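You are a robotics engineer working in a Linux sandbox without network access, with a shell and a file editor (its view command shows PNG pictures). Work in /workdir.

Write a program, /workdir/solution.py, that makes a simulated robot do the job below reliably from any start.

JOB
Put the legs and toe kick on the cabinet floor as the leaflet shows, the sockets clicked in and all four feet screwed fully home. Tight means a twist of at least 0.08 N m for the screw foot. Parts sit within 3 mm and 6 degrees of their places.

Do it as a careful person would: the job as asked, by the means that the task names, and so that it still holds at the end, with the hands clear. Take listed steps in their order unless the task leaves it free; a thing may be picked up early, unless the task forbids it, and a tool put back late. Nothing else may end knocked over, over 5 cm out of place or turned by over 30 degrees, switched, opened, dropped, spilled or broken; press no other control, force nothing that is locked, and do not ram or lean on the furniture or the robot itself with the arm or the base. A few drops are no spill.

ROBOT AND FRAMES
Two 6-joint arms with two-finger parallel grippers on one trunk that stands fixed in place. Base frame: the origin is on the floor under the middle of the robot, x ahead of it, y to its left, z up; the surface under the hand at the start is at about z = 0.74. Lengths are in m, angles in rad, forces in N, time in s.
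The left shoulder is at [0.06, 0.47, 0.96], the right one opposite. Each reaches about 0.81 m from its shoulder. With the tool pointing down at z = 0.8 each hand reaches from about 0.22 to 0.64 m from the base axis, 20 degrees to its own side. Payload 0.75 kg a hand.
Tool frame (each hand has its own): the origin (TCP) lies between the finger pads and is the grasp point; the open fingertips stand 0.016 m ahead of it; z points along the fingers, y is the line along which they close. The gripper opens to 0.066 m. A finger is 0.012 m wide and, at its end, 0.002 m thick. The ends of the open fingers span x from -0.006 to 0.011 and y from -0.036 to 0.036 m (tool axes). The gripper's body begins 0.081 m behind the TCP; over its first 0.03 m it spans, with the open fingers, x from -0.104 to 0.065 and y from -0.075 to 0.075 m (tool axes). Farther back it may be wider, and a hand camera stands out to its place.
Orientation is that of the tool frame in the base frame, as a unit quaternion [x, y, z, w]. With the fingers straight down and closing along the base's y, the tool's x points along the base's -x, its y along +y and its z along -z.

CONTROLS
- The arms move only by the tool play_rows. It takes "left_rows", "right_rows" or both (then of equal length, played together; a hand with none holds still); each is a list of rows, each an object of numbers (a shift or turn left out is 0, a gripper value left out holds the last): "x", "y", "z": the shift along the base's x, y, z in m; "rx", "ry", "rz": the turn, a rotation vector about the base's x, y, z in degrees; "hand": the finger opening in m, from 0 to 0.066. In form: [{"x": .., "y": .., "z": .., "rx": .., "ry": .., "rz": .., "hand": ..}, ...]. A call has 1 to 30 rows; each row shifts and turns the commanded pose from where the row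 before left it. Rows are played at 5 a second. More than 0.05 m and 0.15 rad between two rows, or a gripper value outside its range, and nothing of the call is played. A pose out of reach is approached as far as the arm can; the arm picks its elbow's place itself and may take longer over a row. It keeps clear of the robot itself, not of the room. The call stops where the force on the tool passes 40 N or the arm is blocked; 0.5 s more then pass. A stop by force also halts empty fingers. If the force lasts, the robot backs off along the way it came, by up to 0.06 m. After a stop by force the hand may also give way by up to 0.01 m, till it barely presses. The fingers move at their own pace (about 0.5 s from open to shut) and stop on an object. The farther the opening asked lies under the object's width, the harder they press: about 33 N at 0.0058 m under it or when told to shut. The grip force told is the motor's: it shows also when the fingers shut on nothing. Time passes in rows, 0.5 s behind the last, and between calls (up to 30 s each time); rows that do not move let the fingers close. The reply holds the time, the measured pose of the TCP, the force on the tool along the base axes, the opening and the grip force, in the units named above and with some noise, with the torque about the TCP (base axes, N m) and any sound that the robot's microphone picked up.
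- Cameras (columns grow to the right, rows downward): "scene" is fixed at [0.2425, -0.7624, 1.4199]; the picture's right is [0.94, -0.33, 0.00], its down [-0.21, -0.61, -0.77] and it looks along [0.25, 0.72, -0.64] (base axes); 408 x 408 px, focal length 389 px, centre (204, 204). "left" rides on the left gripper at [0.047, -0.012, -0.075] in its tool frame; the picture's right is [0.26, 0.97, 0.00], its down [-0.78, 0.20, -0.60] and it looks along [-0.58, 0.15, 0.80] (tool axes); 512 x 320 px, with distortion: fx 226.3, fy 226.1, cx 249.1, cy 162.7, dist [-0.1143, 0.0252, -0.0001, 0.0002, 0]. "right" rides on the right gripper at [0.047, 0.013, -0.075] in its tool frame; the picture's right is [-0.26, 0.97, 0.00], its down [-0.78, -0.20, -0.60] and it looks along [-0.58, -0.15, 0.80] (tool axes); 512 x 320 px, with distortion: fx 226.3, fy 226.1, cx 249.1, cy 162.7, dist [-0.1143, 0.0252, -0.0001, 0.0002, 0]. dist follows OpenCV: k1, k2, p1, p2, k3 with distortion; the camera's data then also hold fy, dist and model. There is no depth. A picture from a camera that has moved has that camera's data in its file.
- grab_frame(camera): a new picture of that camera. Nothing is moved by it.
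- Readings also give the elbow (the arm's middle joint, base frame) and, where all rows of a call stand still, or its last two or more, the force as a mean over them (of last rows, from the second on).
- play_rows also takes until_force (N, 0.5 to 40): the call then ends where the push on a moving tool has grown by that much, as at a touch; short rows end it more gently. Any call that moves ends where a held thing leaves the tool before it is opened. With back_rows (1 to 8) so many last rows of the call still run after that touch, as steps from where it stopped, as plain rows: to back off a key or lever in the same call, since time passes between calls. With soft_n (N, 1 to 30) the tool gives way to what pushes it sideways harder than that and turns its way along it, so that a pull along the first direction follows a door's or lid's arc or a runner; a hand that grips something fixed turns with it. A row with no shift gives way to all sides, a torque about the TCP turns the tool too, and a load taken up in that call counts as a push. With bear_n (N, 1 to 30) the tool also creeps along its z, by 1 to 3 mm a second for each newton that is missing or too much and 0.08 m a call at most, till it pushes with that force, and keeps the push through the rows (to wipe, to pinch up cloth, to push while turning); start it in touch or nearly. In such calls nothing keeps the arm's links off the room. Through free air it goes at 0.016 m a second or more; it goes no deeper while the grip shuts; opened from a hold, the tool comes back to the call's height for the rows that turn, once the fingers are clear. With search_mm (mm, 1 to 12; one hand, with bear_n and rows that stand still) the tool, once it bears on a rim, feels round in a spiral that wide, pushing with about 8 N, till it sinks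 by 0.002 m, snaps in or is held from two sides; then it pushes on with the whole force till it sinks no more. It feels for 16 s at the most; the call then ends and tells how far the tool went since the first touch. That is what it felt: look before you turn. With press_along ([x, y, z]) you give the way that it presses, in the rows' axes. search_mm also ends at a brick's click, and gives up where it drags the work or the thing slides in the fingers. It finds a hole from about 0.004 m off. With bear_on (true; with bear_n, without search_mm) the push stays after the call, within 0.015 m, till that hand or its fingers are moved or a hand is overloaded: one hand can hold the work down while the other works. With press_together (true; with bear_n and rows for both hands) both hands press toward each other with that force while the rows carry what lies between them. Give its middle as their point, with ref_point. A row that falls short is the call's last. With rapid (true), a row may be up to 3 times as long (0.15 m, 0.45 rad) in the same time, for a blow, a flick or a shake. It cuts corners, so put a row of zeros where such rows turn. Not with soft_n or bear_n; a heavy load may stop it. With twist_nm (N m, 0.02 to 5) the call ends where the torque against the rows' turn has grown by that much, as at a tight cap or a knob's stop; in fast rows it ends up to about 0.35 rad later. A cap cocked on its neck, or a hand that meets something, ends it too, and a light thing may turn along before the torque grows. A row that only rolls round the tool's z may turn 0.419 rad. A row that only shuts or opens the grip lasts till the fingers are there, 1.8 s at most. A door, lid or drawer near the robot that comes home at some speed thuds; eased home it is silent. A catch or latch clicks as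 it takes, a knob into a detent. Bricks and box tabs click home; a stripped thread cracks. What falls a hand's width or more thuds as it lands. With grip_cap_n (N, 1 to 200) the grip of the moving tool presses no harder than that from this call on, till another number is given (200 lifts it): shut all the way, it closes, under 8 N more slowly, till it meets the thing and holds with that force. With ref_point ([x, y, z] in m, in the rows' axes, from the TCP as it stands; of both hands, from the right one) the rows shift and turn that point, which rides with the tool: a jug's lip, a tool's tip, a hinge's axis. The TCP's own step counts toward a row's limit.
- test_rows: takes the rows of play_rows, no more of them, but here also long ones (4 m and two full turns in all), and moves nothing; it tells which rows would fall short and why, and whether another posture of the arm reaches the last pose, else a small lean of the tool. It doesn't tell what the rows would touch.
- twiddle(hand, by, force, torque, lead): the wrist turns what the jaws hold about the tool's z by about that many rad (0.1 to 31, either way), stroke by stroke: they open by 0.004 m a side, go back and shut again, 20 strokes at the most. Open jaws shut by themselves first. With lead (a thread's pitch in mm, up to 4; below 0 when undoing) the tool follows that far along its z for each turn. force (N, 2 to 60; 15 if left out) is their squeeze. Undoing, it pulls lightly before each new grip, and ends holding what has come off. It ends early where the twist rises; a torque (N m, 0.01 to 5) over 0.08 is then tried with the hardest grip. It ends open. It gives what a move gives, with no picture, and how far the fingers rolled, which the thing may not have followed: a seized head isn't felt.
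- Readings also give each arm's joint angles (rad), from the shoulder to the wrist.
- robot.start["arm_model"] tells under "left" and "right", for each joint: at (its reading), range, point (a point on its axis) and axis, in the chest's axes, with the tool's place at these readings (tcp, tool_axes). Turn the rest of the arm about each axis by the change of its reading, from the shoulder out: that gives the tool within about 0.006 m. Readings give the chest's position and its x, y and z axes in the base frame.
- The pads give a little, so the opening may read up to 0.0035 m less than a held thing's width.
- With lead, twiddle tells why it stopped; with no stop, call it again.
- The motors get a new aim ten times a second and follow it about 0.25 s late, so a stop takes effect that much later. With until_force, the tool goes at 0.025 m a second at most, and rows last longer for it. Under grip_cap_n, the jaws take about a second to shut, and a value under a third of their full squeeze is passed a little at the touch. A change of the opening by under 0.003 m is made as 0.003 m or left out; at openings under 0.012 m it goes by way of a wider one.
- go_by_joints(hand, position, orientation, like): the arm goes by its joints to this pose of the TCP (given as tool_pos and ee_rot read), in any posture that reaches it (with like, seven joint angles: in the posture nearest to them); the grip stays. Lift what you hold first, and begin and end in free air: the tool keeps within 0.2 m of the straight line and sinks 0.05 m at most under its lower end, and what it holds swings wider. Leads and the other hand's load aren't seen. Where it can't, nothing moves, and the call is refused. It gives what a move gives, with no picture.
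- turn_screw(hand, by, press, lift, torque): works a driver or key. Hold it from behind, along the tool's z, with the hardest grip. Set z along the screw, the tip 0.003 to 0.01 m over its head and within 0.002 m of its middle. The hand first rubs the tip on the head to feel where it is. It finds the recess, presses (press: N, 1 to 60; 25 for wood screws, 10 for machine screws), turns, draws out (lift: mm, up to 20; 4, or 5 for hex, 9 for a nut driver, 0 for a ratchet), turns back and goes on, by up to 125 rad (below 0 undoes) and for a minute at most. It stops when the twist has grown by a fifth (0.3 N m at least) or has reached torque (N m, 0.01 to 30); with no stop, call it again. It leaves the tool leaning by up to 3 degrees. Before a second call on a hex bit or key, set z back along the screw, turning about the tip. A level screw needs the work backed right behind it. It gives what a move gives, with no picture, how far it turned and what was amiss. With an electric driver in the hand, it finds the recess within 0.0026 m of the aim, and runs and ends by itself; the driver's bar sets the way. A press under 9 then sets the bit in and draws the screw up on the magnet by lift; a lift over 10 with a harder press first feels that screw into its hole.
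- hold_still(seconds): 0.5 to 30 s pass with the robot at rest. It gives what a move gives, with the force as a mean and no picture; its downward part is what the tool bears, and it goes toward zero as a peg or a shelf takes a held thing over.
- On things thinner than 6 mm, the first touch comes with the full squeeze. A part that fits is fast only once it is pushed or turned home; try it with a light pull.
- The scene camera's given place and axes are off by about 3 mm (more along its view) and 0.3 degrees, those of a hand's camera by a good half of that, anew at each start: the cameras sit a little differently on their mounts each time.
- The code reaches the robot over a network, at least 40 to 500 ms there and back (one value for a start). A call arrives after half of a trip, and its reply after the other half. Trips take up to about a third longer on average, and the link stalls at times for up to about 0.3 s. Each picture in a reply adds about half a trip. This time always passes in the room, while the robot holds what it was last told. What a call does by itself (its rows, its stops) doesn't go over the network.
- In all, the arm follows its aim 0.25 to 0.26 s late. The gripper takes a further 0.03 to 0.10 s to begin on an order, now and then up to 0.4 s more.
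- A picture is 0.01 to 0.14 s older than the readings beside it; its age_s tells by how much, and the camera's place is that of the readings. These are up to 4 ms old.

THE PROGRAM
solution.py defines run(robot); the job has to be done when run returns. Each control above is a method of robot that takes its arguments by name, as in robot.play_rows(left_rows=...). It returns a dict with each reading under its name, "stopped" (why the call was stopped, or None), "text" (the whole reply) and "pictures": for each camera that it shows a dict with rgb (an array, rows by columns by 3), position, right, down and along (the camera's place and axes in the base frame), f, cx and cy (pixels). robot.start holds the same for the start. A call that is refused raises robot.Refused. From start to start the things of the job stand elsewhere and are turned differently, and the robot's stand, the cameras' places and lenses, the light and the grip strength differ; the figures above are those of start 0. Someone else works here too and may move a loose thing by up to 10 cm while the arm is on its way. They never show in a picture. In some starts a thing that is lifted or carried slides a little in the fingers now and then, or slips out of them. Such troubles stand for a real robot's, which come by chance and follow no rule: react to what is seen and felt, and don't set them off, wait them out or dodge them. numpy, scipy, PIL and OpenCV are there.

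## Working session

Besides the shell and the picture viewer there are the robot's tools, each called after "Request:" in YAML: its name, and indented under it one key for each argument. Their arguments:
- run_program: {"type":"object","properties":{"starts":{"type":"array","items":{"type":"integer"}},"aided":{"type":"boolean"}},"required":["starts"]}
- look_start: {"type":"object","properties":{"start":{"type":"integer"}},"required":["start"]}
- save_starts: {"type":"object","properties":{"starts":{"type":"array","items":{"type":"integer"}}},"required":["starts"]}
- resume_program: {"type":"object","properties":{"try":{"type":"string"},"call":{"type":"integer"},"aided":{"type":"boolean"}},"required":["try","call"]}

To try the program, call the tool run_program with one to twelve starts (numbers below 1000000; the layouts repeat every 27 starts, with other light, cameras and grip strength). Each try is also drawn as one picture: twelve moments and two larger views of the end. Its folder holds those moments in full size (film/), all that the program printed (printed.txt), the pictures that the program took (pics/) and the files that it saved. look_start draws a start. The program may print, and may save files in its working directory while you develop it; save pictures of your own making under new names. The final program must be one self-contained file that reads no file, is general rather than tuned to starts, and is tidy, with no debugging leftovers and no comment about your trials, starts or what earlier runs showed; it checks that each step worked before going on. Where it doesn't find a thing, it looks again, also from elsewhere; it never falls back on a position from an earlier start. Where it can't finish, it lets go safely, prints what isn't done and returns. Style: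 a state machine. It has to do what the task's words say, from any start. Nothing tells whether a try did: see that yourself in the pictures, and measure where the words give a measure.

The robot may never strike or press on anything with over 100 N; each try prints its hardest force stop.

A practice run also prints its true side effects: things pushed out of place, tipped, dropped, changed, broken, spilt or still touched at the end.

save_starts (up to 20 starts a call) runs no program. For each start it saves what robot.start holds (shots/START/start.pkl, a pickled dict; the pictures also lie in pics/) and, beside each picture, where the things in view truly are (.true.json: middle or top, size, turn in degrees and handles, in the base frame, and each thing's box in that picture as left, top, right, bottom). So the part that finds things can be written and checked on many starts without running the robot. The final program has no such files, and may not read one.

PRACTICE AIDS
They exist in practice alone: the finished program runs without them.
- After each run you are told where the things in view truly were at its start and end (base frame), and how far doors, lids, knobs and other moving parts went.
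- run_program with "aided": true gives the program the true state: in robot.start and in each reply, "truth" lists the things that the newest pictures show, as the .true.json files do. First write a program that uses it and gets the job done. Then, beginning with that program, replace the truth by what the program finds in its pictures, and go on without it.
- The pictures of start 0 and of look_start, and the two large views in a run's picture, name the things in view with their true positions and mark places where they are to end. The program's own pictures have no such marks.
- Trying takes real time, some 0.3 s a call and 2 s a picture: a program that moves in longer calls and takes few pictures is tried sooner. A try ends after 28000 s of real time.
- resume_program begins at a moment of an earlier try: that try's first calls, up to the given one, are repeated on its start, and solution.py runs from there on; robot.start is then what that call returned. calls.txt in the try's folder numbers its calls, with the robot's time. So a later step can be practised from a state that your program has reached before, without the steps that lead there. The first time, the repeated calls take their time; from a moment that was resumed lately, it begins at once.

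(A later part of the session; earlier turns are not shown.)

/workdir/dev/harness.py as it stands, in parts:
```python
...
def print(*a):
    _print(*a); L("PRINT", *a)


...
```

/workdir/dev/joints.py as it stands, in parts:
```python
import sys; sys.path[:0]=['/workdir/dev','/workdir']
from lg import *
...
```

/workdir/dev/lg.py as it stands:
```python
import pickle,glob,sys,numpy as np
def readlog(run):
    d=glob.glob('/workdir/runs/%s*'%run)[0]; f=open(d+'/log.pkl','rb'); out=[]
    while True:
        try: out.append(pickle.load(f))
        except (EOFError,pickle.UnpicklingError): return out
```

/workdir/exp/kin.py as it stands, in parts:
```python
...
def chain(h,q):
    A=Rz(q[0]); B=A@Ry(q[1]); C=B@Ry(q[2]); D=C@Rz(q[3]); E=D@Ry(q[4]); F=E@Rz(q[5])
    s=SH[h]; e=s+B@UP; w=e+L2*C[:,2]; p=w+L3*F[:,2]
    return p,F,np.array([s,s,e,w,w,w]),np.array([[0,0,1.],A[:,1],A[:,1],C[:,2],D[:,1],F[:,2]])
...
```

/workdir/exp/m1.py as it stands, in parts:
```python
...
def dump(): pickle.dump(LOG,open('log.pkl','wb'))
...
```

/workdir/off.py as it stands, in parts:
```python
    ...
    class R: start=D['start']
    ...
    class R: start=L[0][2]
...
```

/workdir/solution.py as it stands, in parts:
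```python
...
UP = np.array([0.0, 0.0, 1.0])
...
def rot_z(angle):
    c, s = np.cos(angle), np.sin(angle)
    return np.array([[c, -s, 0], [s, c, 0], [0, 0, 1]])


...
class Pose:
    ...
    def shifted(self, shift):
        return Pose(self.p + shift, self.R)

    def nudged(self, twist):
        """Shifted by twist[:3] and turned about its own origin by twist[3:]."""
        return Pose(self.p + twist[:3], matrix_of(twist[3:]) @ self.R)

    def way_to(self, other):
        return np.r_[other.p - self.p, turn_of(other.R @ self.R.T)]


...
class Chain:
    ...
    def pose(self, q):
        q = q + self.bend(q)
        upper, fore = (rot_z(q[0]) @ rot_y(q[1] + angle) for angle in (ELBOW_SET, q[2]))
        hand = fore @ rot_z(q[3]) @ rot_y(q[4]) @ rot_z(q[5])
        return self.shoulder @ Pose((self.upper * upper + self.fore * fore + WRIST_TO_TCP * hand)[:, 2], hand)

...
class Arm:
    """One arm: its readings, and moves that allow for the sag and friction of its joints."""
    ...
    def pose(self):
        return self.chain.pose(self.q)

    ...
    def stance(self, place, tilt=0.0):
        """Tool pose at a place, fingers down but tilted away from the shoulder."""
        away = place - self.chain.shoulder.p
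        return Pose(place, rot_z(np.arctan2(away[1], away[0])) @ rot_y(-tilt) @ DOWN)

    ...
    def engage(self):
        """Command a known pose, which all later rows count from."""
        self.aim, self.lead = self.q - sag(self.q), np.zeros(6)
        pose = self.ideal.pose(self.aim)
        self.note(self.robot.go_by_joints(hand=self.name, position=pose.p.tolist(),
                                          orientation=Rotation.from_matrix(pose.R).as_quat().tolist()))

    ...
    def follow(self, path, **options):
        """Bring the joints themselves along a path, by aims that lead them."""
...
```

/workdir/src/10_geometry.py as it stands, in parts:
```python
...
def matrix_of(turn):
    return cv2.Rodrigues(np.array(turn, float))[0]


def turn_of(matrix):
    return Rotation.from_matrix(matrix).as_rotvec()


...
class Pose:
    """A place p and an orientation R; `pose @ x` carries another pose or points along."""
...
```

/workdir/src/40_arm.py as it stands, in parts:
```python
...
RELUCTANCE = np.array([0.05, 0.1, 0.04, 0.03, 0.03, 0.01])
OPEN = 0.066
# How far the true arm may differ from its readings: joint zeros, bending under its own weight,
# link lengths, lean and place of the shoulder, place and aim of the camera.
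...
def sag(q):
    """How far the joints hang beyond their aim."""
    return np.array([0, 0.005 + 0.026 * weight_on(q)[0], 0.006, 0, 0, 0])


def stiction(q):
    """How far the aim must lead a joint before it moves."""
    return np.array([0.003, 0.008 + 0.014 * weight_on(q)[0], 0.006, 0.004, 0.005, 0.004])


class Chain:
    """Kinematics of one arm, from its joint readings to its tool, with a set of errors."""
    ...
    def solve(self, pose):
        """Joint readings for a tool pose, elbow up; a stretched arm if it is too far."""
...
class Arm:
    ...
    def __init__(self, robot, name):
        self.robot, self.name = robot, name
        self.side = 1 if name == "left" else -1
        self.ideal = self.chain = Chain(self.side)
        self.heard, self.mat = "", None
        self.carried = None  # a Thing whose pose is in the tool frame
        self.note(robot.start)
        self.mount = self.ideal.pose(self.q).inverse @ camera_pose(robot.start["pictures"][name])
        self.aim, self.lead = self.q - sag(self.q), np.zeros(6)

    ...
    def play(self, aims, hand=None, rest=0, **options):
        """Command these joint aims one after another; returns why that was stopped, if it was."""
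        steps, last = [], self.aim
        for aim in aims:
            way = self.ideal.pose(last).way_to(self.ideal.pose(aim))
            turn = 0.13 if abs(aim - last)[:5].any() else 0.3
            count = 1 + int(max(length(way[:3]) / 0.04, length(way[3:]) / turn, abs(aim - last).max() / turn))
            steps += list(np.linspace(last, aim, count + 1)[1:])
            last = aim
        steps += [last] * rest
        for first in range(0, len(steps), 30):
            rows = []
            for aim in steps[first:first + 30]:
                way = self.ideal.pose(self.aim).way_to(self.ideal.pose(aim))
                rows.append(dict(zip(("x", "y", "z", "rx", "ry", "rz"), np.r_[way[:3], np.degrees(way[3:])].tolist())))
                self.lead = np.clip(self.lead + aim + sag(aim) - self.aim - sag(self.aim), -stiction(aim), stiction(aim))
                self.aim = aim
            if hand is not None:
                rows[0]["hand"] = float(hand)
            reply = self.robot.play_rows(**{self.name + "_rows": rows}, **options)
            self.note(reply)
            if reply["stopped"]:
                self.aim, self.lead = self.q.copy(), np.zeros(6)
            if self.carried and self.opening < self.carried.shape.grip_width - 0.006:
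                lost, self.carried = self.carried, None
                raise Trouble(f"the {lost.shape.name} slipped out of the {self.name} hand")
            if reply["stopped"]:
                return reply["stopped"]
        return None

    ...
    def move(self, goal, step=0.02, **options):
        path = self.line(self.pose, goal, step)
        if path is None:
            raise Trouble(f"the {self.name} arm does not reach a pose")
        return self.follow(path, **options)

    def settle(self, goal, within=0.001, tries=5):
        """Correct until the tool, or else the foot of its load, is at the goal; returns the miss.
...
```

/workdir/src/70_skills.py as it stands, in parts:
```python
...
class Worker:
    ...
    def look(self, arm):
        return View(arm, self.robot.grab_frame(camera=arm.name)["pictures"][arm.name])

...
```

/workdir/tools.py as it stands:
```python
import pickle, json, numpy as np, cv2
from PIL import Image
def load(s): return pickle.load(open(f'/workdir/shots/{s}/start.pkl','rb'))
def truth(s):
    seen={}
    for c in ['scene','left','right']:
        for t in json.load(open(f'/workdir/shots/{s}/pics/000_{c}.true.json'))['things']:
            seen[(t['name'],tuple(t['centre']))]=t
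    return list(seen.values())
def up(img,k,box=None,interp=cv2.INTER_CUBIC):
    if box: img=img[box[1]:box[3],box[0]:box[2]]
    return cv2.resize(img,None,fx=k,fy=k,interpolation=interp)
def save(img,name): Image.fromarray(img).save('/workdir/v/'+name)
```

View /workdir/v/a.png

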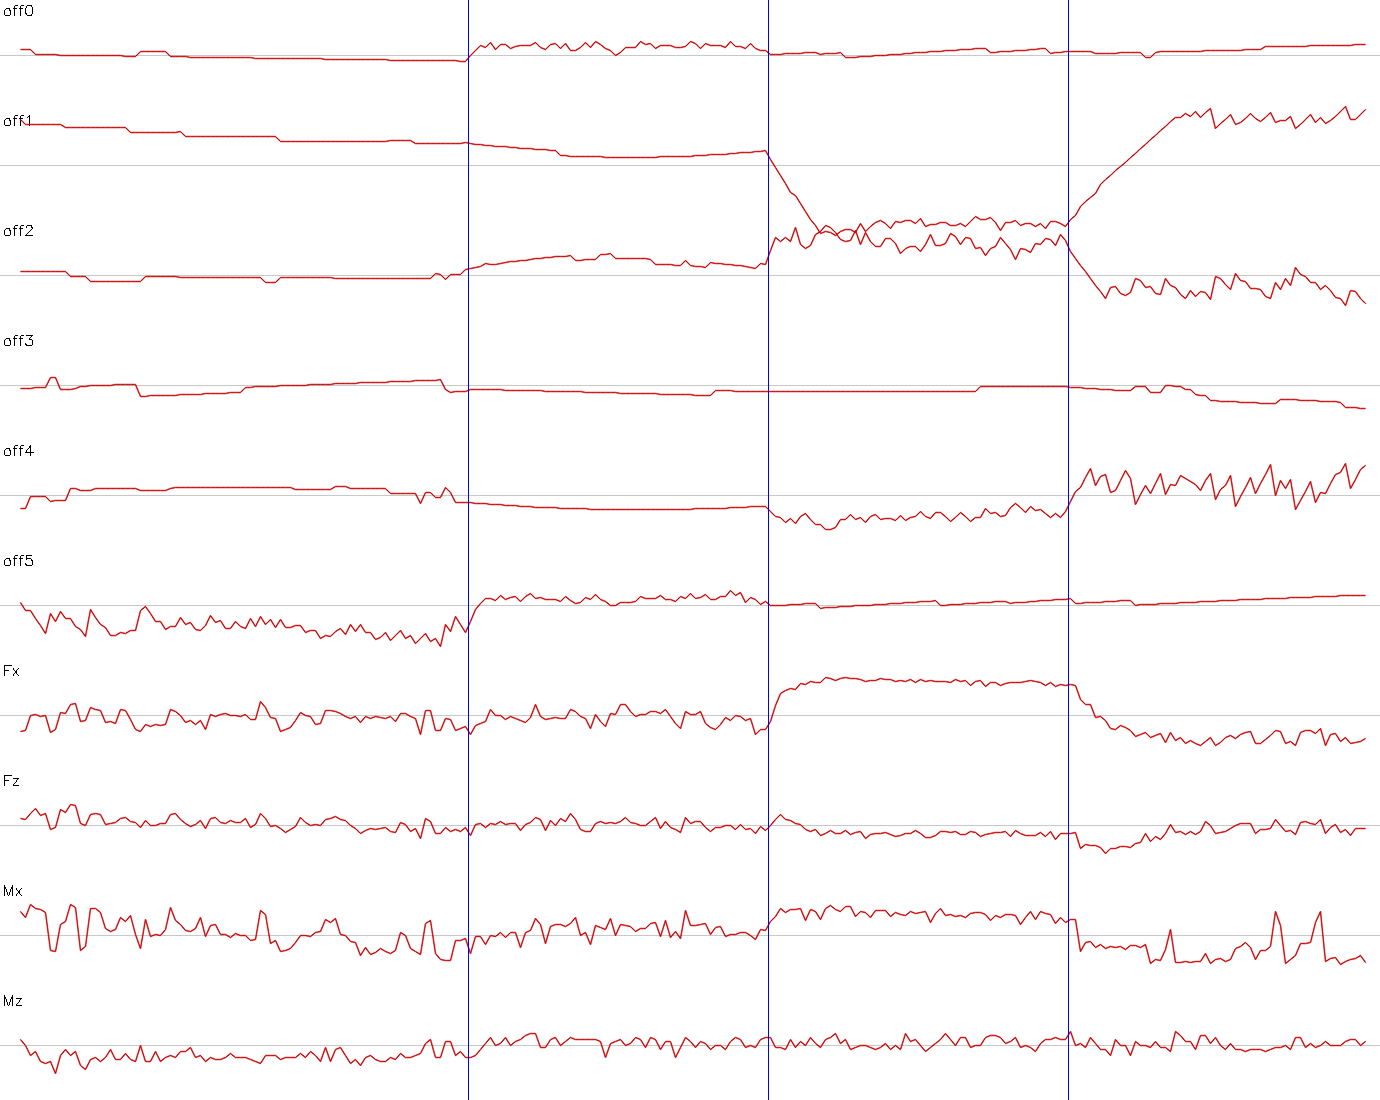

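```bash
cd /workdir && cat > dev/pics.py <<'EOF'
"""pics.py RUN n1,n2,... [zoom]: pictures of those calls, with truth lines"""
import sys; sys.path[:0]=['/workdir/dev','/workdir']
from lg import *
from tools import *
L={n:(name,k,r) for name,n,k,r in readlog(sys.argv[1])}; ims=[]
for n in map(int,sys.argv[2].split(',')):
    while L[n][0]!='grab_frame': n-=1
    name,k,r=L[n]; im=r['pictures'][k['camera']]['rgb']; im=(255*(im/255.)**.7).astype(np.uint8); cv2.putText(im,'%d %s'%(n,k['camera']),(4,14),0,.5,(255,255,0),1); ims.append(im)
    if len(sys.argv)>3:
        for t in r.get('truth',[]):
            if any(w in t['name'] for w in sys.argv[3].split(',')): print(n,t['name'],t['centre'],t['yaw'],t.get('tilt'),t['size'])
c=min(3,len(ims)) if len(ims)!=4 else 2
while len(ims)%c: ims.append(ims[0]*0)
im=np.vstack([np.hstack(ims[i:i+c]) for i in range(0,len(ims),c)])
save(up(im,1.5) if c<3 else im,'a.png')
EOF
python dev/pics.py 023 387,389,391,427,429,505 kick; python dev/pics.py 023 387,389,391,427,429,505 "cabinet leg" | grep "\[0.3[0-4]"
```

```text
386 toe kick [0.308, 0.001, 0.851] -97.0 0 [0.304, 0.064, 0.082]
389 toe kick [0.309, 0.0, 0.851] -97.0 0 [0.304, 0.064, 0.082]
391 toe kick [0.311, -0.002, 0.838] -96.0 4 [0.304, 0.064, 0.082]
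422 toe kick [0.31, 0.002, 0.851] -96.0 0 [0.304, 0.064, 0.082]
429 toe kick [0.308, 0.0, 0.838] -96.0 1 [0.304, 0.064, 0.082]
505 toe kick [0.31, -0.002, 0.835] -97.0 6 [0.304, 0.064, 0.082]
386 cabinet leg [0.332, 0.11, 0.806] -43.0 0 [0.032, 0.032, 0.085]
386 cabinet leg [0.307, -0.109, 0.806] -173.0 0 [0.032, 0.032, 0.085]
389 cabinet leg [0.332, 0.11, 0.806] -43.0 0 [0.032, 0.032, 0.085]
389 cabinet leg [0.307, -0.109, 0.806] -173.0 0 [0.032, 0.032, 0.085]
391 cabinet leg [0.332, 0.108, 0.806] -43.0 2 [0.032, 0.032, 0.085]
391 cabinet leg [0.307, -0.11, 0.806] -173.0 0 [0.032, 0.032, 0.085]
422 cabinet leg [0.332, 0.11, 0.806] -43.0 0 [0.032, 0.032, 0.085]
422 cabinet leg [0.307, -0.11, 0.806] -173.0 0 [0.032, 0.032, 0.085]
429 cabinet leg [0.332, 0.109, 0.806] -43.0 0 [0.032, 0.032, 0.085]
429 cabinet leg [0.307, -0.11, 0.806] -173.0 0 [0.032, 0.032, 0.085]
505 cabinet leg [0.332, 0.108, 0.806] -42.0 3 [0.032, 0.032, 0.085]
505 cabinet leg [0.307, -0.109, 0.806] -174.0 1 [0.032, 0.032, 0.085]
```

View /workdir/v/a.png

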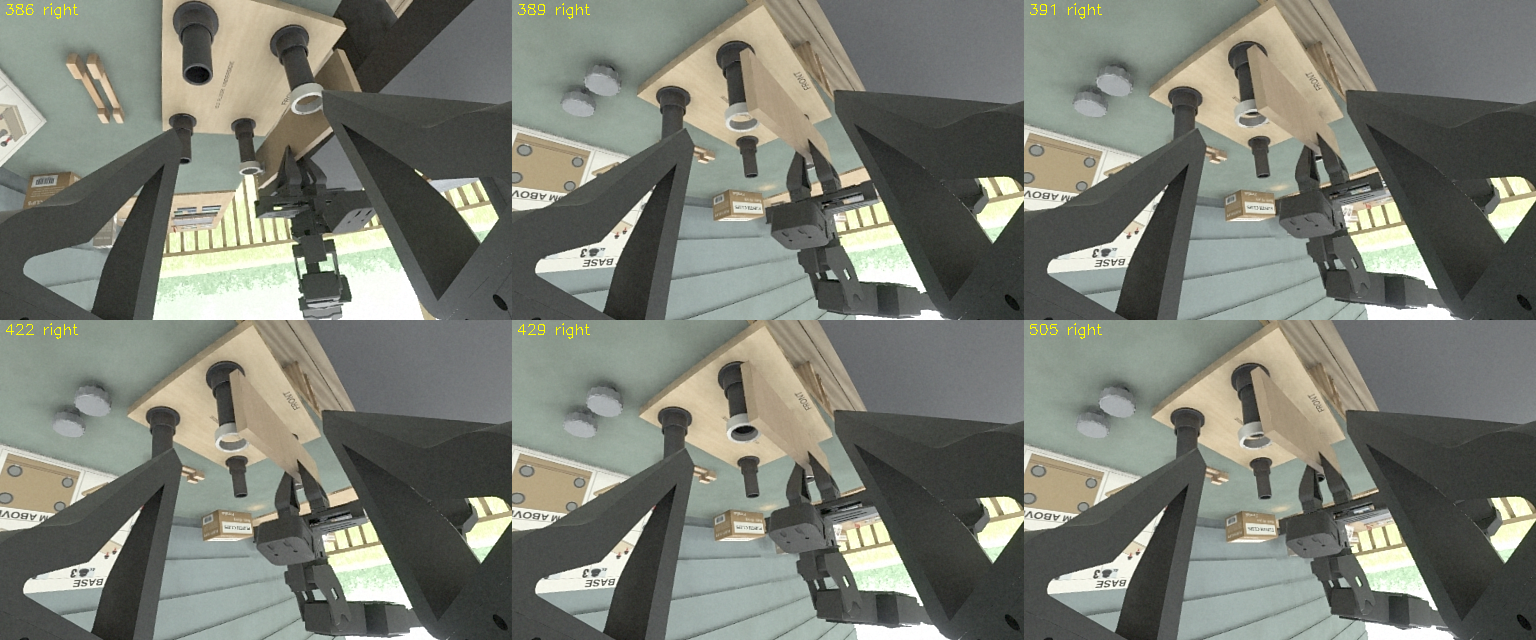

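```bash
cd /workdir && cat > /tmp/t.py <<'EOF'
import sys; sys.path[:0]=['/workdir/dev','/workdir']
from off import *
import itertools
o=pickle.load(open('runs/025_start1/out.pkl','rb'))
A=np.array([e[1] for e in o]); Q=np.array([e[2] for e in o])[:,[0,1,3,4,5,6]]*[-1,1,1,-1,1,-1]
Q=np.round(Q/np.radians(.1))*np.radians(.1); print('quant resid',np.abs(Q-np.array([e[2] for e in o])[:,[0,1,3,4,5,6]]*[-1,1,1,-1,1,-1]).max(0)*1e3)
D=(A-Q)*1e3
for j in(1,2,4): print('tilt',j,' '.join('%d'%round(v) for v in np.diff(Q[228:,j])*1e3))
print('rz 5',' '.join('%d'%round(v) for v in np.diff(Q[:90,5])*1e3))
c=Chain(1)
rq=lambda x,u:np.round(x/u)*u
G=[Rotation.identity()]+list(Rotation.create_group('O'))
def score(f):
    r=[]
    for sl,j in((slice(5,90),5),(slice(228,270),4)):
        E=np.array([c.solve(Pose(e[7],f(e[8])))[j]-e[1][j] for e in o[sl]]); y=-D[sl,j]; t=np.arange(len(y)); y=y-np.polyval(np.polyfit(t,y,2),t)
        r.append(np.corrcoef(E+1e-9*np.random.randn(len(y)),y)[0,1])
    return np.array(r)
res=[]
for gi,g in enumerate(G[1:]):
    B=g.as_matrix()
    for u in(.02,.01,.005,np.radians(1),np.radians(.5)):
        fs={'rv':lambda R:matrix_of(rq(turn_of(R),u)),'quat':lambda R:Rotation.from_quat(rq(Rotation.from_matrix(R).as_quat(),u)).as_matrix(),
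            'xyz':lambda R:Rotation.from_euler('xyz',rq(Rotation.from_matrix(R).as_euler('xyz'),u)).as_matrix()}
        for n,f in fs.items(): s=score(lambda R:f(R@B)@B.T); res.append((s.mean(),n,u,gi,s*100))
for r in sorted(res,key=lambda r:-r[0])[:6]: print(r)
EOF
python /tmp/t.py 2>&1 | grep -v Warn
```

```text
quant resid [0.5 0.5 0.5 0.5 0.5 0.5]
tilt 1 0 0 0 2 0 3 0 3 0 0 10 0 0 0 5 2 0 0 3 3 0 0 5 2 2 0 7 0 0 0 5 0 3 2 0 0 0 7 2 0 0
tilt 2 -9 0 -2 0 -2 -5 0 -5 -2 0 -12 -2 0 -2 -9 0 -2 0 -3 -2 0 -2 -9 0 -7 0 -10 0 -2 0 -3 0 -3 -2 0 -2 0 -9 -2 0 -2
tilt 4 12 0 3 0 5 5 5 5 0 2 14 0 2 0 16 0 0 0 10 0 0 0 16 -2 7 0 16 0 0 0 12 0 3 0 0 3 0 14 0 0 2
rz 5 0 -3 0 0 0 -10 0 -7 0 -3 0 -2 0 -14 0 0 -2 0 -3 -3 -3 -3 -3 -10 -5 0 0 -3 0 -3 -3 -7 0 -3 0 -3 -5 -7 0 -3 0 -3 -5 -2 -2 -7 0 -7 0 -5 0 -5 0 -3 -3 -3 0 -3 -3 0 -3 -3 -5 -3 -2 -7 0 -5 0 -3 0 -3 -5 0 -5 -5 0 -3 0 -5 -5 0 -3 0 -12 0 -9 0 0
(np.float64(0.24880065930588102), 'quat', np.float64(0.008726646259971648), 17, array([15.8, 34. ]))
(np.float64(0.24880065108825583), 'quat', np.float64(0.008726646259971648), 12, array([15.8, 34. ]))
(np.float64(0.24880064225034138), 'quat', np.float64(0.008726646259971648), 19, array([15.8, 34. ]))
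(np.float64(0.24880063522737067), 'quat', np.float64(0.008726646259971648), 18, array([15.8, 34. ]))
(np.float64(0.19176321417550063), 'quat', 0.005, 8, array([13.9, 24.4]))
(np.float64(0.19176320079666348), 'quat', 0.005, 11, array([13.9, 24.4]))
```

```bash
cd /workdir && cat src/10*.py src/20*.py src/40*.py > solution.py && cat >> solution.py <<'EOF'
import pickle
def run(robot):
    a=Arm(robot,'left'); Arm(robot,'right'); a.engage()
    a.follow([a.chain.solve(a.stance(np.array([.42,.16,.9])))],rest=2)
    out=[]; cmd=[a.ideal.pose(a.aim)]
    def go(tag,w,extra):
        w=np.array(w,float); rows=[dict(zip(("x", "y", "z", "rx", "ry", "rz"), np.r_[w[:3], np.degrees(w[3:])].tolist()))]+extra
        r=robot.play_rows(left_rows=rows)
        cmd[0]=cmd[0].nudged(w)
        out.append((tag,a.ideal.solve(cmd[0]),r['left_joint angles'],r['left_tool_pos'],r['left_ee_rot'],r['left_contact_force'],r['left_moment'],cmd[0].p,cmd[0].R))
    for i in range(3): go('pre',[0,0,0,.006,.01,-.01],[{'x':0.}])
    for tag,ex in (('d.4x2',[{'z':.0004},{'z':-.0004}]*2),('d1x1',[{'z':.001},{'z':-.001}]),('still4',[{'z':0.}]*4),('d1.5x2',[{'z':.0015},{'z':-.0015}]*2)):
        for i in range(20): go(tag,[0,0,0,.0012,.002,-.003],ex)
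    pickle.dump(out,open('out.pkl','wb'))
EOF
```

```text
(no output)
```

Request:
run_program:
  starts: [1]
  aided: true

```text
start 1: the program ran to its end; ended at 129 s after 85 calls; force stops 0; side effects: none; picture: runs/026_start1/film.png
truly, at the start (base frame, m): cabinet floor middle [0.411, 0.032, 0.749], turned -94.0 degrees; cabinet leg middle [0.43, 0.315, 0.782], turned -47.0 degrees; cabinet leg middle [0.7, 0.186, 0.782], turned 9.0 degrees; cabinet leg middle [0.364, -0.226, 0.782], turned -89.0 degrees; cabinet leg middle [0.612, -0.189, 0.782], turned 178.0 degrees; toe kick middle [0.621, 0.02, 0.781], turned -90.0 degrees; leg socket middle [0.353, 0.32, 0.76], turned -18.0 degrees; leg socket middle [0.402, 0.449, 0.76], turned -118.0 degrees; leg socket middle [0.549, 0.245, 0.76], turned -70.0 degrees; leg socket middle [0.678, 0.31, 0.76], turned 173.0 degrees; screw foot middle [0.38, -0.36, 0.757], turned -117.0 degrees; screw foot middle [0.463, -0.224, 0.757], turned 177.0 degrees; screw foot middle [0.298, -0.313, 0.757], turned -62.0 degrees; screw foot middle [0.539, -0.234, 0.757], turned 169.0 degrees
truly, at the end (base frame, m): cabinet floor middle [0.411, 0.032, 0.749], turned -94.0 degrees; cabinet leg middle [0.43, 0.315, 0.782], turned -47.0 degrees; cabinet leg middle [0.7, 0.186, 0.782], turned 9.0 degrees; cabinet leg middle [0.364, -0.226, 0.782], turned -89.0 degrees; cabinet leg middle [0.612, -0.189, 0.782], turned 178.0 degrees; toe kick middle [0.621, 0.02, 0.781], turned -90.0 degrees; leg socket middle [0.353, 0.32, 0.76], turned -18.0 degrees; leg socket middle [0.402, 0.449, 0.76], turned -118.0 degrees; leg socket middle [0.549, 0.245, 0.76], turned -70.0 degrees; leg socket middle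 [0.678, 0.31, 0.76], turned 173.0 degrees; screw foot middle [0.38, -0.36, 0.757], turned -117.0 degrees; screw foot middle [0.463, -0.224, 0.757], turned 177.0 degrees; screw foot middle [0.298, -0.313, 0.757], turned -62.0 degrees; screw foot middle [0.539, -0.234, 0.757], turned 169.0 degrees
```

```bash
cd /workdir && cat > /tmp/t.py <<'EOF'
import sys; sys.path[:0]=['/workdir/dev','/workdir']
from off import *
import itertools
o=pickle.load(open(sys.argv[1],'rb'))
A=np.array([e[1] for e in o]); Q=np.array([e[2] for e in o])[:,[0,1,3,4,5,6]]*[-1,1,1,-1,1,-1]
D=(A+np.array([sag(q) for q in Q])-Q)*1e3
for tag in dict.fromkeys(e[0] for e in o):
    m=np.array([e[0]==tag for e in o]); print(tag)
    for j in range(6): print('  off',j,' '.join('%3d'%round(v) for v in D[m,j]))
EOF
python /tmp/t.py runs/026_start1/out.pkl
```

```text
pre
  off 0   1   2   3
  off 1  19  18  22
  off 2  -1  -2  -9
  off 3  -2  -2  -3
  off 4  -3  -2   6
  off 5   5   2   3
d.4x2
  off 0   2   2   2   2   0   1   1   1   1   1   1   1   1   2   2   2   2   2   2   2
  off 1  22  21  20  22  21  21  22  23  23  20  22  21  22  20  21  20  22  22  21  20
  off 2 -11  -8  -9  -8  -8  -6  -7  -9 -11  -7  -7  -6  -9  -4  -2  -3  -6  -7  -6  -6
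  off 3  -1  -4  -4  -2  -3  -5  -5  -1  -2  -4  -4  -3  -3  -1  -1  -1  -1  -2  -2  -4
  off 4   9   4   7   5   6   2   5   5   8   2   5   4   8  -1   1   3   6   3   6   3
  off 5   3   5   8   2   1   2   5   1   4   3   7   2   5   4   7   1   4   4   8   9
d1x1
  off 0   2   2   2   2   0   1   1   1   1   1   1   1  -1   1   1   1   1   1   1   1
  off 1  20  19  18  20  19  18  20  19  19  21  21  19  21  19  20  19  21  23  24  24
  off 2  -4  -5  -7  -4  -3  -2  -4  -5  -4  -3  -6  -2  -2   0  -3  -4  -6  -6  -7  -8
  off 3  -3  -3  -3  -2   0  -3  -4  -3  -3  -4  -4  -3  -3  -5  -5  -4  -4  -5  -4  -4
  off 4   0   2   6   3   4   0   3   3   5   0   3  -1   3  -1   3   3   7   3   2   6
  off 5   5   7  10   4   5   5   8   4   7   7  10   4   6   7   8   4   7   8   4   7
still4
  off 0  -1  -1  -1   1   3   3   3   3   3   3   3   1   1   1   1   1   1   1   1   1
  off 1  25  27  24  24  25  25  24  24  21  23  23  23  25  25  27  24  26  25  27  22
  off 2 -10 -11  -8 -11 -12 -13 -14 -16  -7  -8 -10 -11 -12 -12 -13 -13 -14 -16 -17  -9
  off 3  -2  -2  -4  -4  -5  -4  -4  -4  -4  -4  -4  -4  -5  -4  -4  -7  -7  -5  -5  -5
  off 4   4   8   6  10   9  10  14  12   6   9  11  12  10  10  13  12  15  17  19   5
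  off 5   2   5   4   7  10   6   9   3   6   9   6   9  10   4   7   7  10   5   8   7
d1.5x2
  off 0   1   1   1   1   1   1   1   1   1   1   3   3   3   3   2   0   2   2   2   2
  off 1  24  23  22  24  22  24  24  22  22  24  26  26  25  24  23  25  21  22  22  24
  off 2  -9 -10  -8  -9  -5  -8  -7  -5  -6  -9 -12 -10  -9 -10  -8  -9  -4  -5  -4  -7
  off 3  -5  -5  -4  -3  -3  -3  -4  -4  -4  -4  -6  -5  -5  -5  -3  -3  -7  -6  -6  -6
  off 4   5   6   5   6   3   6   1   3   7  10   8   6   6  10   7  11   4   6   4   8
  off 5   8  11   7  10   6   9   9  12   8   9   9  11   7  10   6   9   8  11   7  10
```

```bash
cd /workdir && python - <<'EOF'
s=open('src/40_arm.py').read()
s=s.replace('''        steps += [last] * rest
''','''        if rest:
            steps += [self.ideal.solve(self.ideal.pose(last).shifted(QUIVER))] + [last] * rest
''')
s=s.replace("OPEN = 0.066\n","QUIVER = 0.001 * UP    # a row that shifts this little makes the arm take up small turns in full\nOPEN = 0.066\n")
s=s.replace("0.006, 0.004, 0.005, 0.004])","0.006, 0.003, 0.003, 0.004])")
open('src/40_arm.py','w').write(s)
EOF
cat src/10*.py src/20*.py src/40*.py > solution.py && cat >> solution.py <<'EOF'
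import pickle
def run(robot):
    arms=[Arm(robot,'left'),Arm(robot,'right')]
    for a in arms: a.engage()
    out=[]; rng=np.random.default_rng(0)
    for a in arms:
        a.carried=None
        for i in range(12):
            p=np.array([rng.uniform(.3,.45),a.side*.11,rng.uniform(.85,.88)]); goal=a.stance(p)@Pose([0,0,0],rot_z(rng.uniform(-1.5,1.5)))
            a.follow([a.chain.solve(goal.shifted(np.r_[rng.normal(0,.003,2),.016]))],rest=1)
            a.move(goal.shifted(.004*UP),step=.008,rest=1); seq=[a.pose.way_to(goal)]
            for k in range(4):
                m=a.settle(goal,within=.0008,tries=1); seq.append(a.pose.way_to(goal))
                if m<.0008: break
            d=[]
            for k in range(2):
                z=a.pose.p[2]; a.move(Pose([*goal.p[:2],z-.006],a.pose.R),step=.003,rest=1); d.append(np.r_[(goal.p-a.pose.p)[:2],a.pose.p[2]-z])
            out.append((a.name,p,seq,d))
        a.follow([a.chain.solve(a.stance(np.array([.3,.42*a.side,1.02])))],rest=1)
    pickle.dump(out,open('out.pkl','wb'))
EOF
cat > /tmp/t.py <<'EOF'
import pickle,sys,numpy as np,glob
np.set_printoptions(precision=1,suppress=True,linewidth=190)
A=[]
for f in sorted(glob.glob('/workdir/runs/%s*/out.pkl'%sys.argv[1])):
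  for n,p,seq,d in pickle.load(open(f,'rb')):
    u=p[:2]-[.06,.47 if n=='left' else -.47]; r=np.linalg.norm(u); u/=r; R=np.array([u,[-u[1],u[0]]])
    if len(sys.argv)>2: print(n[0],'%.2f'%r,' '.join(str(np.r_[R@s[:2],s[2]]*1e3) for s in seq),'|',*[np.r_[R@s[:2],s[2]]*1e3 for s in d])
    A.append(np.r_[len(seq)-1,R@seq[0][:2]*1e3,R@seq[-1][:2]*1e3,R@d[0][:2]*1e3,d[0][2]*1e3,R@d[1][:2]*1e3])
A=np.array(A); print(A.mean(0)); print(A.std(0)); print('P(<1.2)',(np.hypot(A[:,5],A[:,6])<1.2).mean())
EOF
```

```text
(no output)
```

Request:
run_program:
  starts: [1,2]
  aided: true

```text
start 1: the program ran to its end; ended at 277 s after 168 calls; force stops 0; side effects: none; picture: runs/027_start1/film.png
truly, at the start (base frame, m): cabinet floor middle [0.411, 0.032, 0.749], turned -94.0 degrees; cabinet leg middle [0.43, 0.315, 0.782], turned -47.0 degrees; cabinet leg middle [0.7, 0.186, 0.782], turned 9.0 degrees; cabinet leg middle [0.364, -0.226, 0.782], turned -89.0 degrees; cabinet leg middle [0.612, -0.189, 0.782], turned 178.0 degrees; toe kick middle [0.621, 0.02, 0.781], turned -90.0 degrees; leg socket middle [0.353, 0.32, 0.76], turned -18.0 degrees; leg socket middle [0.402, 0.449, 0.76], turned -118.0 degrees; leg socket middle [0.549, 0.245, 0.76], turned -70.0 degrees; leg socket middle [0.678, 0.31, 0.76], turned 173.0 degrees; screw foot middle [0.38, -0.36, 0.757], turned -117.0 degrees; screw foot middle [0.463, -0.224, 0.757], turned 177.0 degrees; screw foot middle [0.298, -0.313, 0.757], turned -62.0 degrees; screw foot middle [0.539, -0.234, 0.757], turned 169.0 degrees
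truly, at the end (base frame, m): cabinet floor middle [0.411, 0.032, 0.749], turned -94.0 degrees; cabinet leg middle [0.43, 0.315, 0.782], turned -47.0 degrees; cabinet leg middle [0.7, 0.186, 0.782], turned 9.0 degrees; cabinet leg middle [0.364, -0.226, 0.782], turned -89.0 degrees; cabinet leg middle [0.612, -0.189, 0.782], turned 178.0 degrees; toe kick middle [0.621, 0.02, 0.781], turned -90.0 degrees; leg socket middle [0.353, 0.32, 0.76], turned -18.0 degrees; leg socket middle [0.402, 0.449, 0.76], turned -118.0 degrees; leg socket middle [0.549, 0.245, 0.76], turned -70.0 degrees; leg socket middle [0.678, 0.31, 0.76], turned 173.0 degrees; screw foot middle [0.38, -0.36, 0.757], turned -117.0 degrees; screw foot middle [0.463, -0.224, 0.757], turned 177.0 degrees; screw foot middle [0.298, -0.313, 0.757], turned -62.0 degrees; screw foot middle [0.539, -0.234, 0.757], turned 169.0 degrees

start 2: the program ran to its end; ended at 292 s after 159 calls; force stops 0; side effects: none; picture: runs/027_start2/film.png
truly, at the start (base frame, m): cabinet floor middle [0.465, -0.06, 0.749], turned -93.0 degrees; cabinet leg middle [0.638, 0.159, 0.782], turned 177.0 degrees; cabinet leg middle [0.705, 0.171, 0.782], turned 70.0 degrees; cabinet leg middle [0.642, -0.373, 0.782], turned -80.0 degrees; cabinet leg middle [0.581, -0.427, 0.782], turned 30.0 degrees; toe kick middle [0.671, -0.13, 0.781], turned -90.0 degrees; leg socket middle [0.552, 0.34, 0.76], turned 172.0 degrees; leg socket middle [0.363, 0.185, 0.76], turned 145.0 degrees; leg socket middle [0.405, 0.309, 0.76], turned 110.0 degrees; leg socket middle [0.48, 0.213, 0.76], turned -179.0 degrees; screw foot middle [0.457, -0.454, 0.757], turned -130.0 degrees; screw foot middle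 [0.478, -0.3, 0.757], turned -82.0 degrees; screw foot middle [0.666, -0.523, 0.757], turned 162.0 degrees; screw foot middle [0.397, -0.279, 0.757], turned 174.0 degrees
truly, at the end (base frame, m): cabinet floor middle [0.465, -0.06, 0.749], turned -93.0 degrees; cabinet leg middle [0.638, 0.159, 0.782], turned 177.0 degrees; cabinet leg middle [0.705, 0.171, 0.782], turned 70.0 degrees; cabinet leg middle [0.642, -0.373, 0.782], turned -80.0 degrees; cabinet leg middle [0.581, -0.427, 0.782], turned 30.0 degrees; toe kick middle [0.671, -0.13, 0.781], turned -90.0 degrees; leg socket middle [0.552, 0.34, 0.76], turned 172.0 degrees; leg socket middle [0.415, 0.233, 0.76], turned 147.0 degrees; leg socket middle [0.405, 0.309, 0.76], turned 110.0 degrees; leg socket middle [0.48, 0.213, 0.76], turned -179.0 degrees; screw foot middle [0.457, -0.454, 0.757], turned -130.0 degrees; screw foot middle [0.478, -0.3, 0.757], turned -82.0 degrees; screw foot middle [0.666, -0.523, 0.757], turned 162.0 degrees; screw foot middle [0.397, -0.279, 0.757], turned 174.0 degrees
```

```bash
cd /workdir && python /tmp/t.py 027 v | awk 'NR%2==0 || NR>47'
```

```text
l 0.52 [-0.1  0.4 -3.8] [-0.1 -0.1 -1.4] | [ 0.3 -1.3 -6.3] [-0.3  0.6 -5.3]
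l 0.45 [-0.6 -0.6 -7.3] [-0.  -0.  -2.1] [1.6 0.1 0.5] [-0.1 -0.2  0.7] | [-0.2 -0.3 -6. ] [-1.3 -0.2 -5.1]
l 0.47 [-0.3 -0.3 -6. ] [-1.8 -0.6 -2.6] [ 0.5 -0.6  1.8] [ 0.3 -0.9  0.8] [0.1 0.8 0.5] | [ 0.3 -0.6 -4.4] [-0.2 -0.7 -5.4]
l 0.46 [ 1.8 -0.3 -7.9] [-0.7  0.1 -0.8] [-0.1  0.2  0.5] | [-1.4  0.2 -4.1] [ 1.   0.5 -6.6]
l 0.52 [-0.4  1.5 -4.8] [-0.1 -0.5 -1.6] [ 0.2 -0.8  1.3] [-0.2  0.3  1.3] | [ 0.2  0.9 -4.4] [-0.3 -1.  -5.8]
l 0.45 [-0.3 -2.6 -7. ] [-2.1  0.8 -1.8] [-0.9 -0.3 -0.1] [1.7 0.9 1.9] [ 1.1 -0.9  1.6] | [-2.8  1.1 -3.5] [-0.3 -1.4 -5.7]
r 0.50 [-2.3  2.1 -5.4] [ 0.5  0.3 -0.2] | [ 0.4  0.1 -7.2] [-0.7 -0.4 -4.6]
r 0.53 [-1.2 -0.4 -6.8] [ 1.7  0.2 -0. ] [-0.6 -0.3  0.9] [-0.3 -1.   2.2] [-0.4 -0.6  0.3] | [-0.  -0.1 -4.6] [ 0.3  0.1 -5.5]
r 0.52 [-1.5  1.4 -3.9] [0.6 1.1 0.6] [0.8 1.1 1. ] [0.8 0.1 2.2] [-0.7  0.8 -1.3] | [ 0.1  0.4 -5.8] [ 0.  -0.1 -6.2]
r 0.53 [-1.6  0.5 -3.7] [ 0.2 -0.9  0.3] [1.2 0.4 2.6] [0.  1.3 2.6] [ 0.8  0.  -0.1] | [-0.3 -1.8 -4.7] [-0.8 -0.3 -3.5]
r 0.52 [ 0.2  0.7 -3.2] [-0.5  1.3 -0.4] [-0.2 -1.3  0.5] [ 0.8 -0.3  3.2] [-0.2 -0.3  0.2] | [-0.8 -0.2 -2.6] [-0.4 -0.2 -4.5]
r 0.44 [ 1.2  0.6 -3.6] [-1.2  0.5 -3.2] [-0.3  0.3 -0.7] | [ 0.1  0.  -6. ] [ 0.6 -0.2 -7.7]
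l 0.52 [-0.8  0.5 -5.5] [ 0.7  0.4 -0.4] [0.3 0.1 0.5] | [ 0.2  0.2 -7.1] [-0.5  0.4 -3.4]
l 0.45 [ 0.6 -0.7 -5.9] [-0.3 -0.  -1.6] | [ 0.3  0.3 -7.6] [ 0.9  0.4 -5.1]
l 0.47 [-2.4 -0.4 -5. ] [ 0.8 -0.5 -0.4] [ 1.2 -0.7  0.7] [-0.9 -0.9  1. ] [1.4 0.2 0.6] | [-2.2  0.6 -4.2] [ 0.9 -0.  -7.4]
l 0.46 [ 1.1 -0.4 -7.2] [-0.2  2.   0.3] [ 1.6 -1.4  2. ] [ 1.4 -0.   0.6] [-1.2  0.2  0.5] | [-1.4  0.  -2.9] [-0.4 -0.3 -5. ]
l 0.52 [-2.4  1.4 -6.1] [ 0.3 -1.  -0.5] [ 0.8 -0.6  0.6] [ 1.3 -0.4  1.5] [0. 0. 1.] | [-2.4  0.1 -3.9] [ 0.7  0.1 -7.7]
l 0.45 [-1.6  0.1 -7.1] [ 0.3  0.3 -1. ] | [-0.2 -0.1 -6.2] [ 0.  -0.3 -7. ]
r 0.50 [-0.4 -0.4 -6.4] [-0.6 -0.2 -1. ] | [ 1.  -0.5 -7.9] [ 0.8 -0.3 -6.6]
r 0.53 [ 1.6 -0.5 -2.1] [-1.1 -0.2 -1.8] [ 0.2  0.6 -0. ] | [ 0.1  1.  -5.6] [-0.8 -1.  -4.1]
r 0.52 [-0.8 -0.5 -4.3] [-0.2  1.1 -1.2] [0.3 0.8 0.7] [0.6 0.8 1.3] [-0.4  0.3  1.4] | [-0.5 -0.1 -4.1] [-0.2 -0.1 -5.2]
r 0.53 [ 2.1 -0.1 -3.9] [ 1.2 -0.2  2.2] [-3.7 -0.1 -2.4] [ 0.2 -0.3 -1.6] [ 0.2 -1.2  0.5] | [ 1.1 -0.4 -5.5] [ 1.3 -0.4 -7.7]
r 0.52 [-0.4 -0.3 -4.7] [-0.5  0.3 -1.4] | [ 0.4  0.8 -6.8] [ 0.1  0.6 -5. ]
r 0.44 [ 0.6  0.2 -3.9] [-0.2 -0.  -2.7] [ 0.2 -0.3  0.3] | [ 0.  -0.2 -6.5] [-0.3 -0.5 -4.1]
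[ 2.6 -0.5 -0.1  0.  -0.1 -0.2 -0.  -5.2 -0.1  0. ]
[1.2 1.2 0.9 0.6 0.6 0.9 0.7 1.3 0.7 0.6]
P(<1.2) 0.7291666666666666
```

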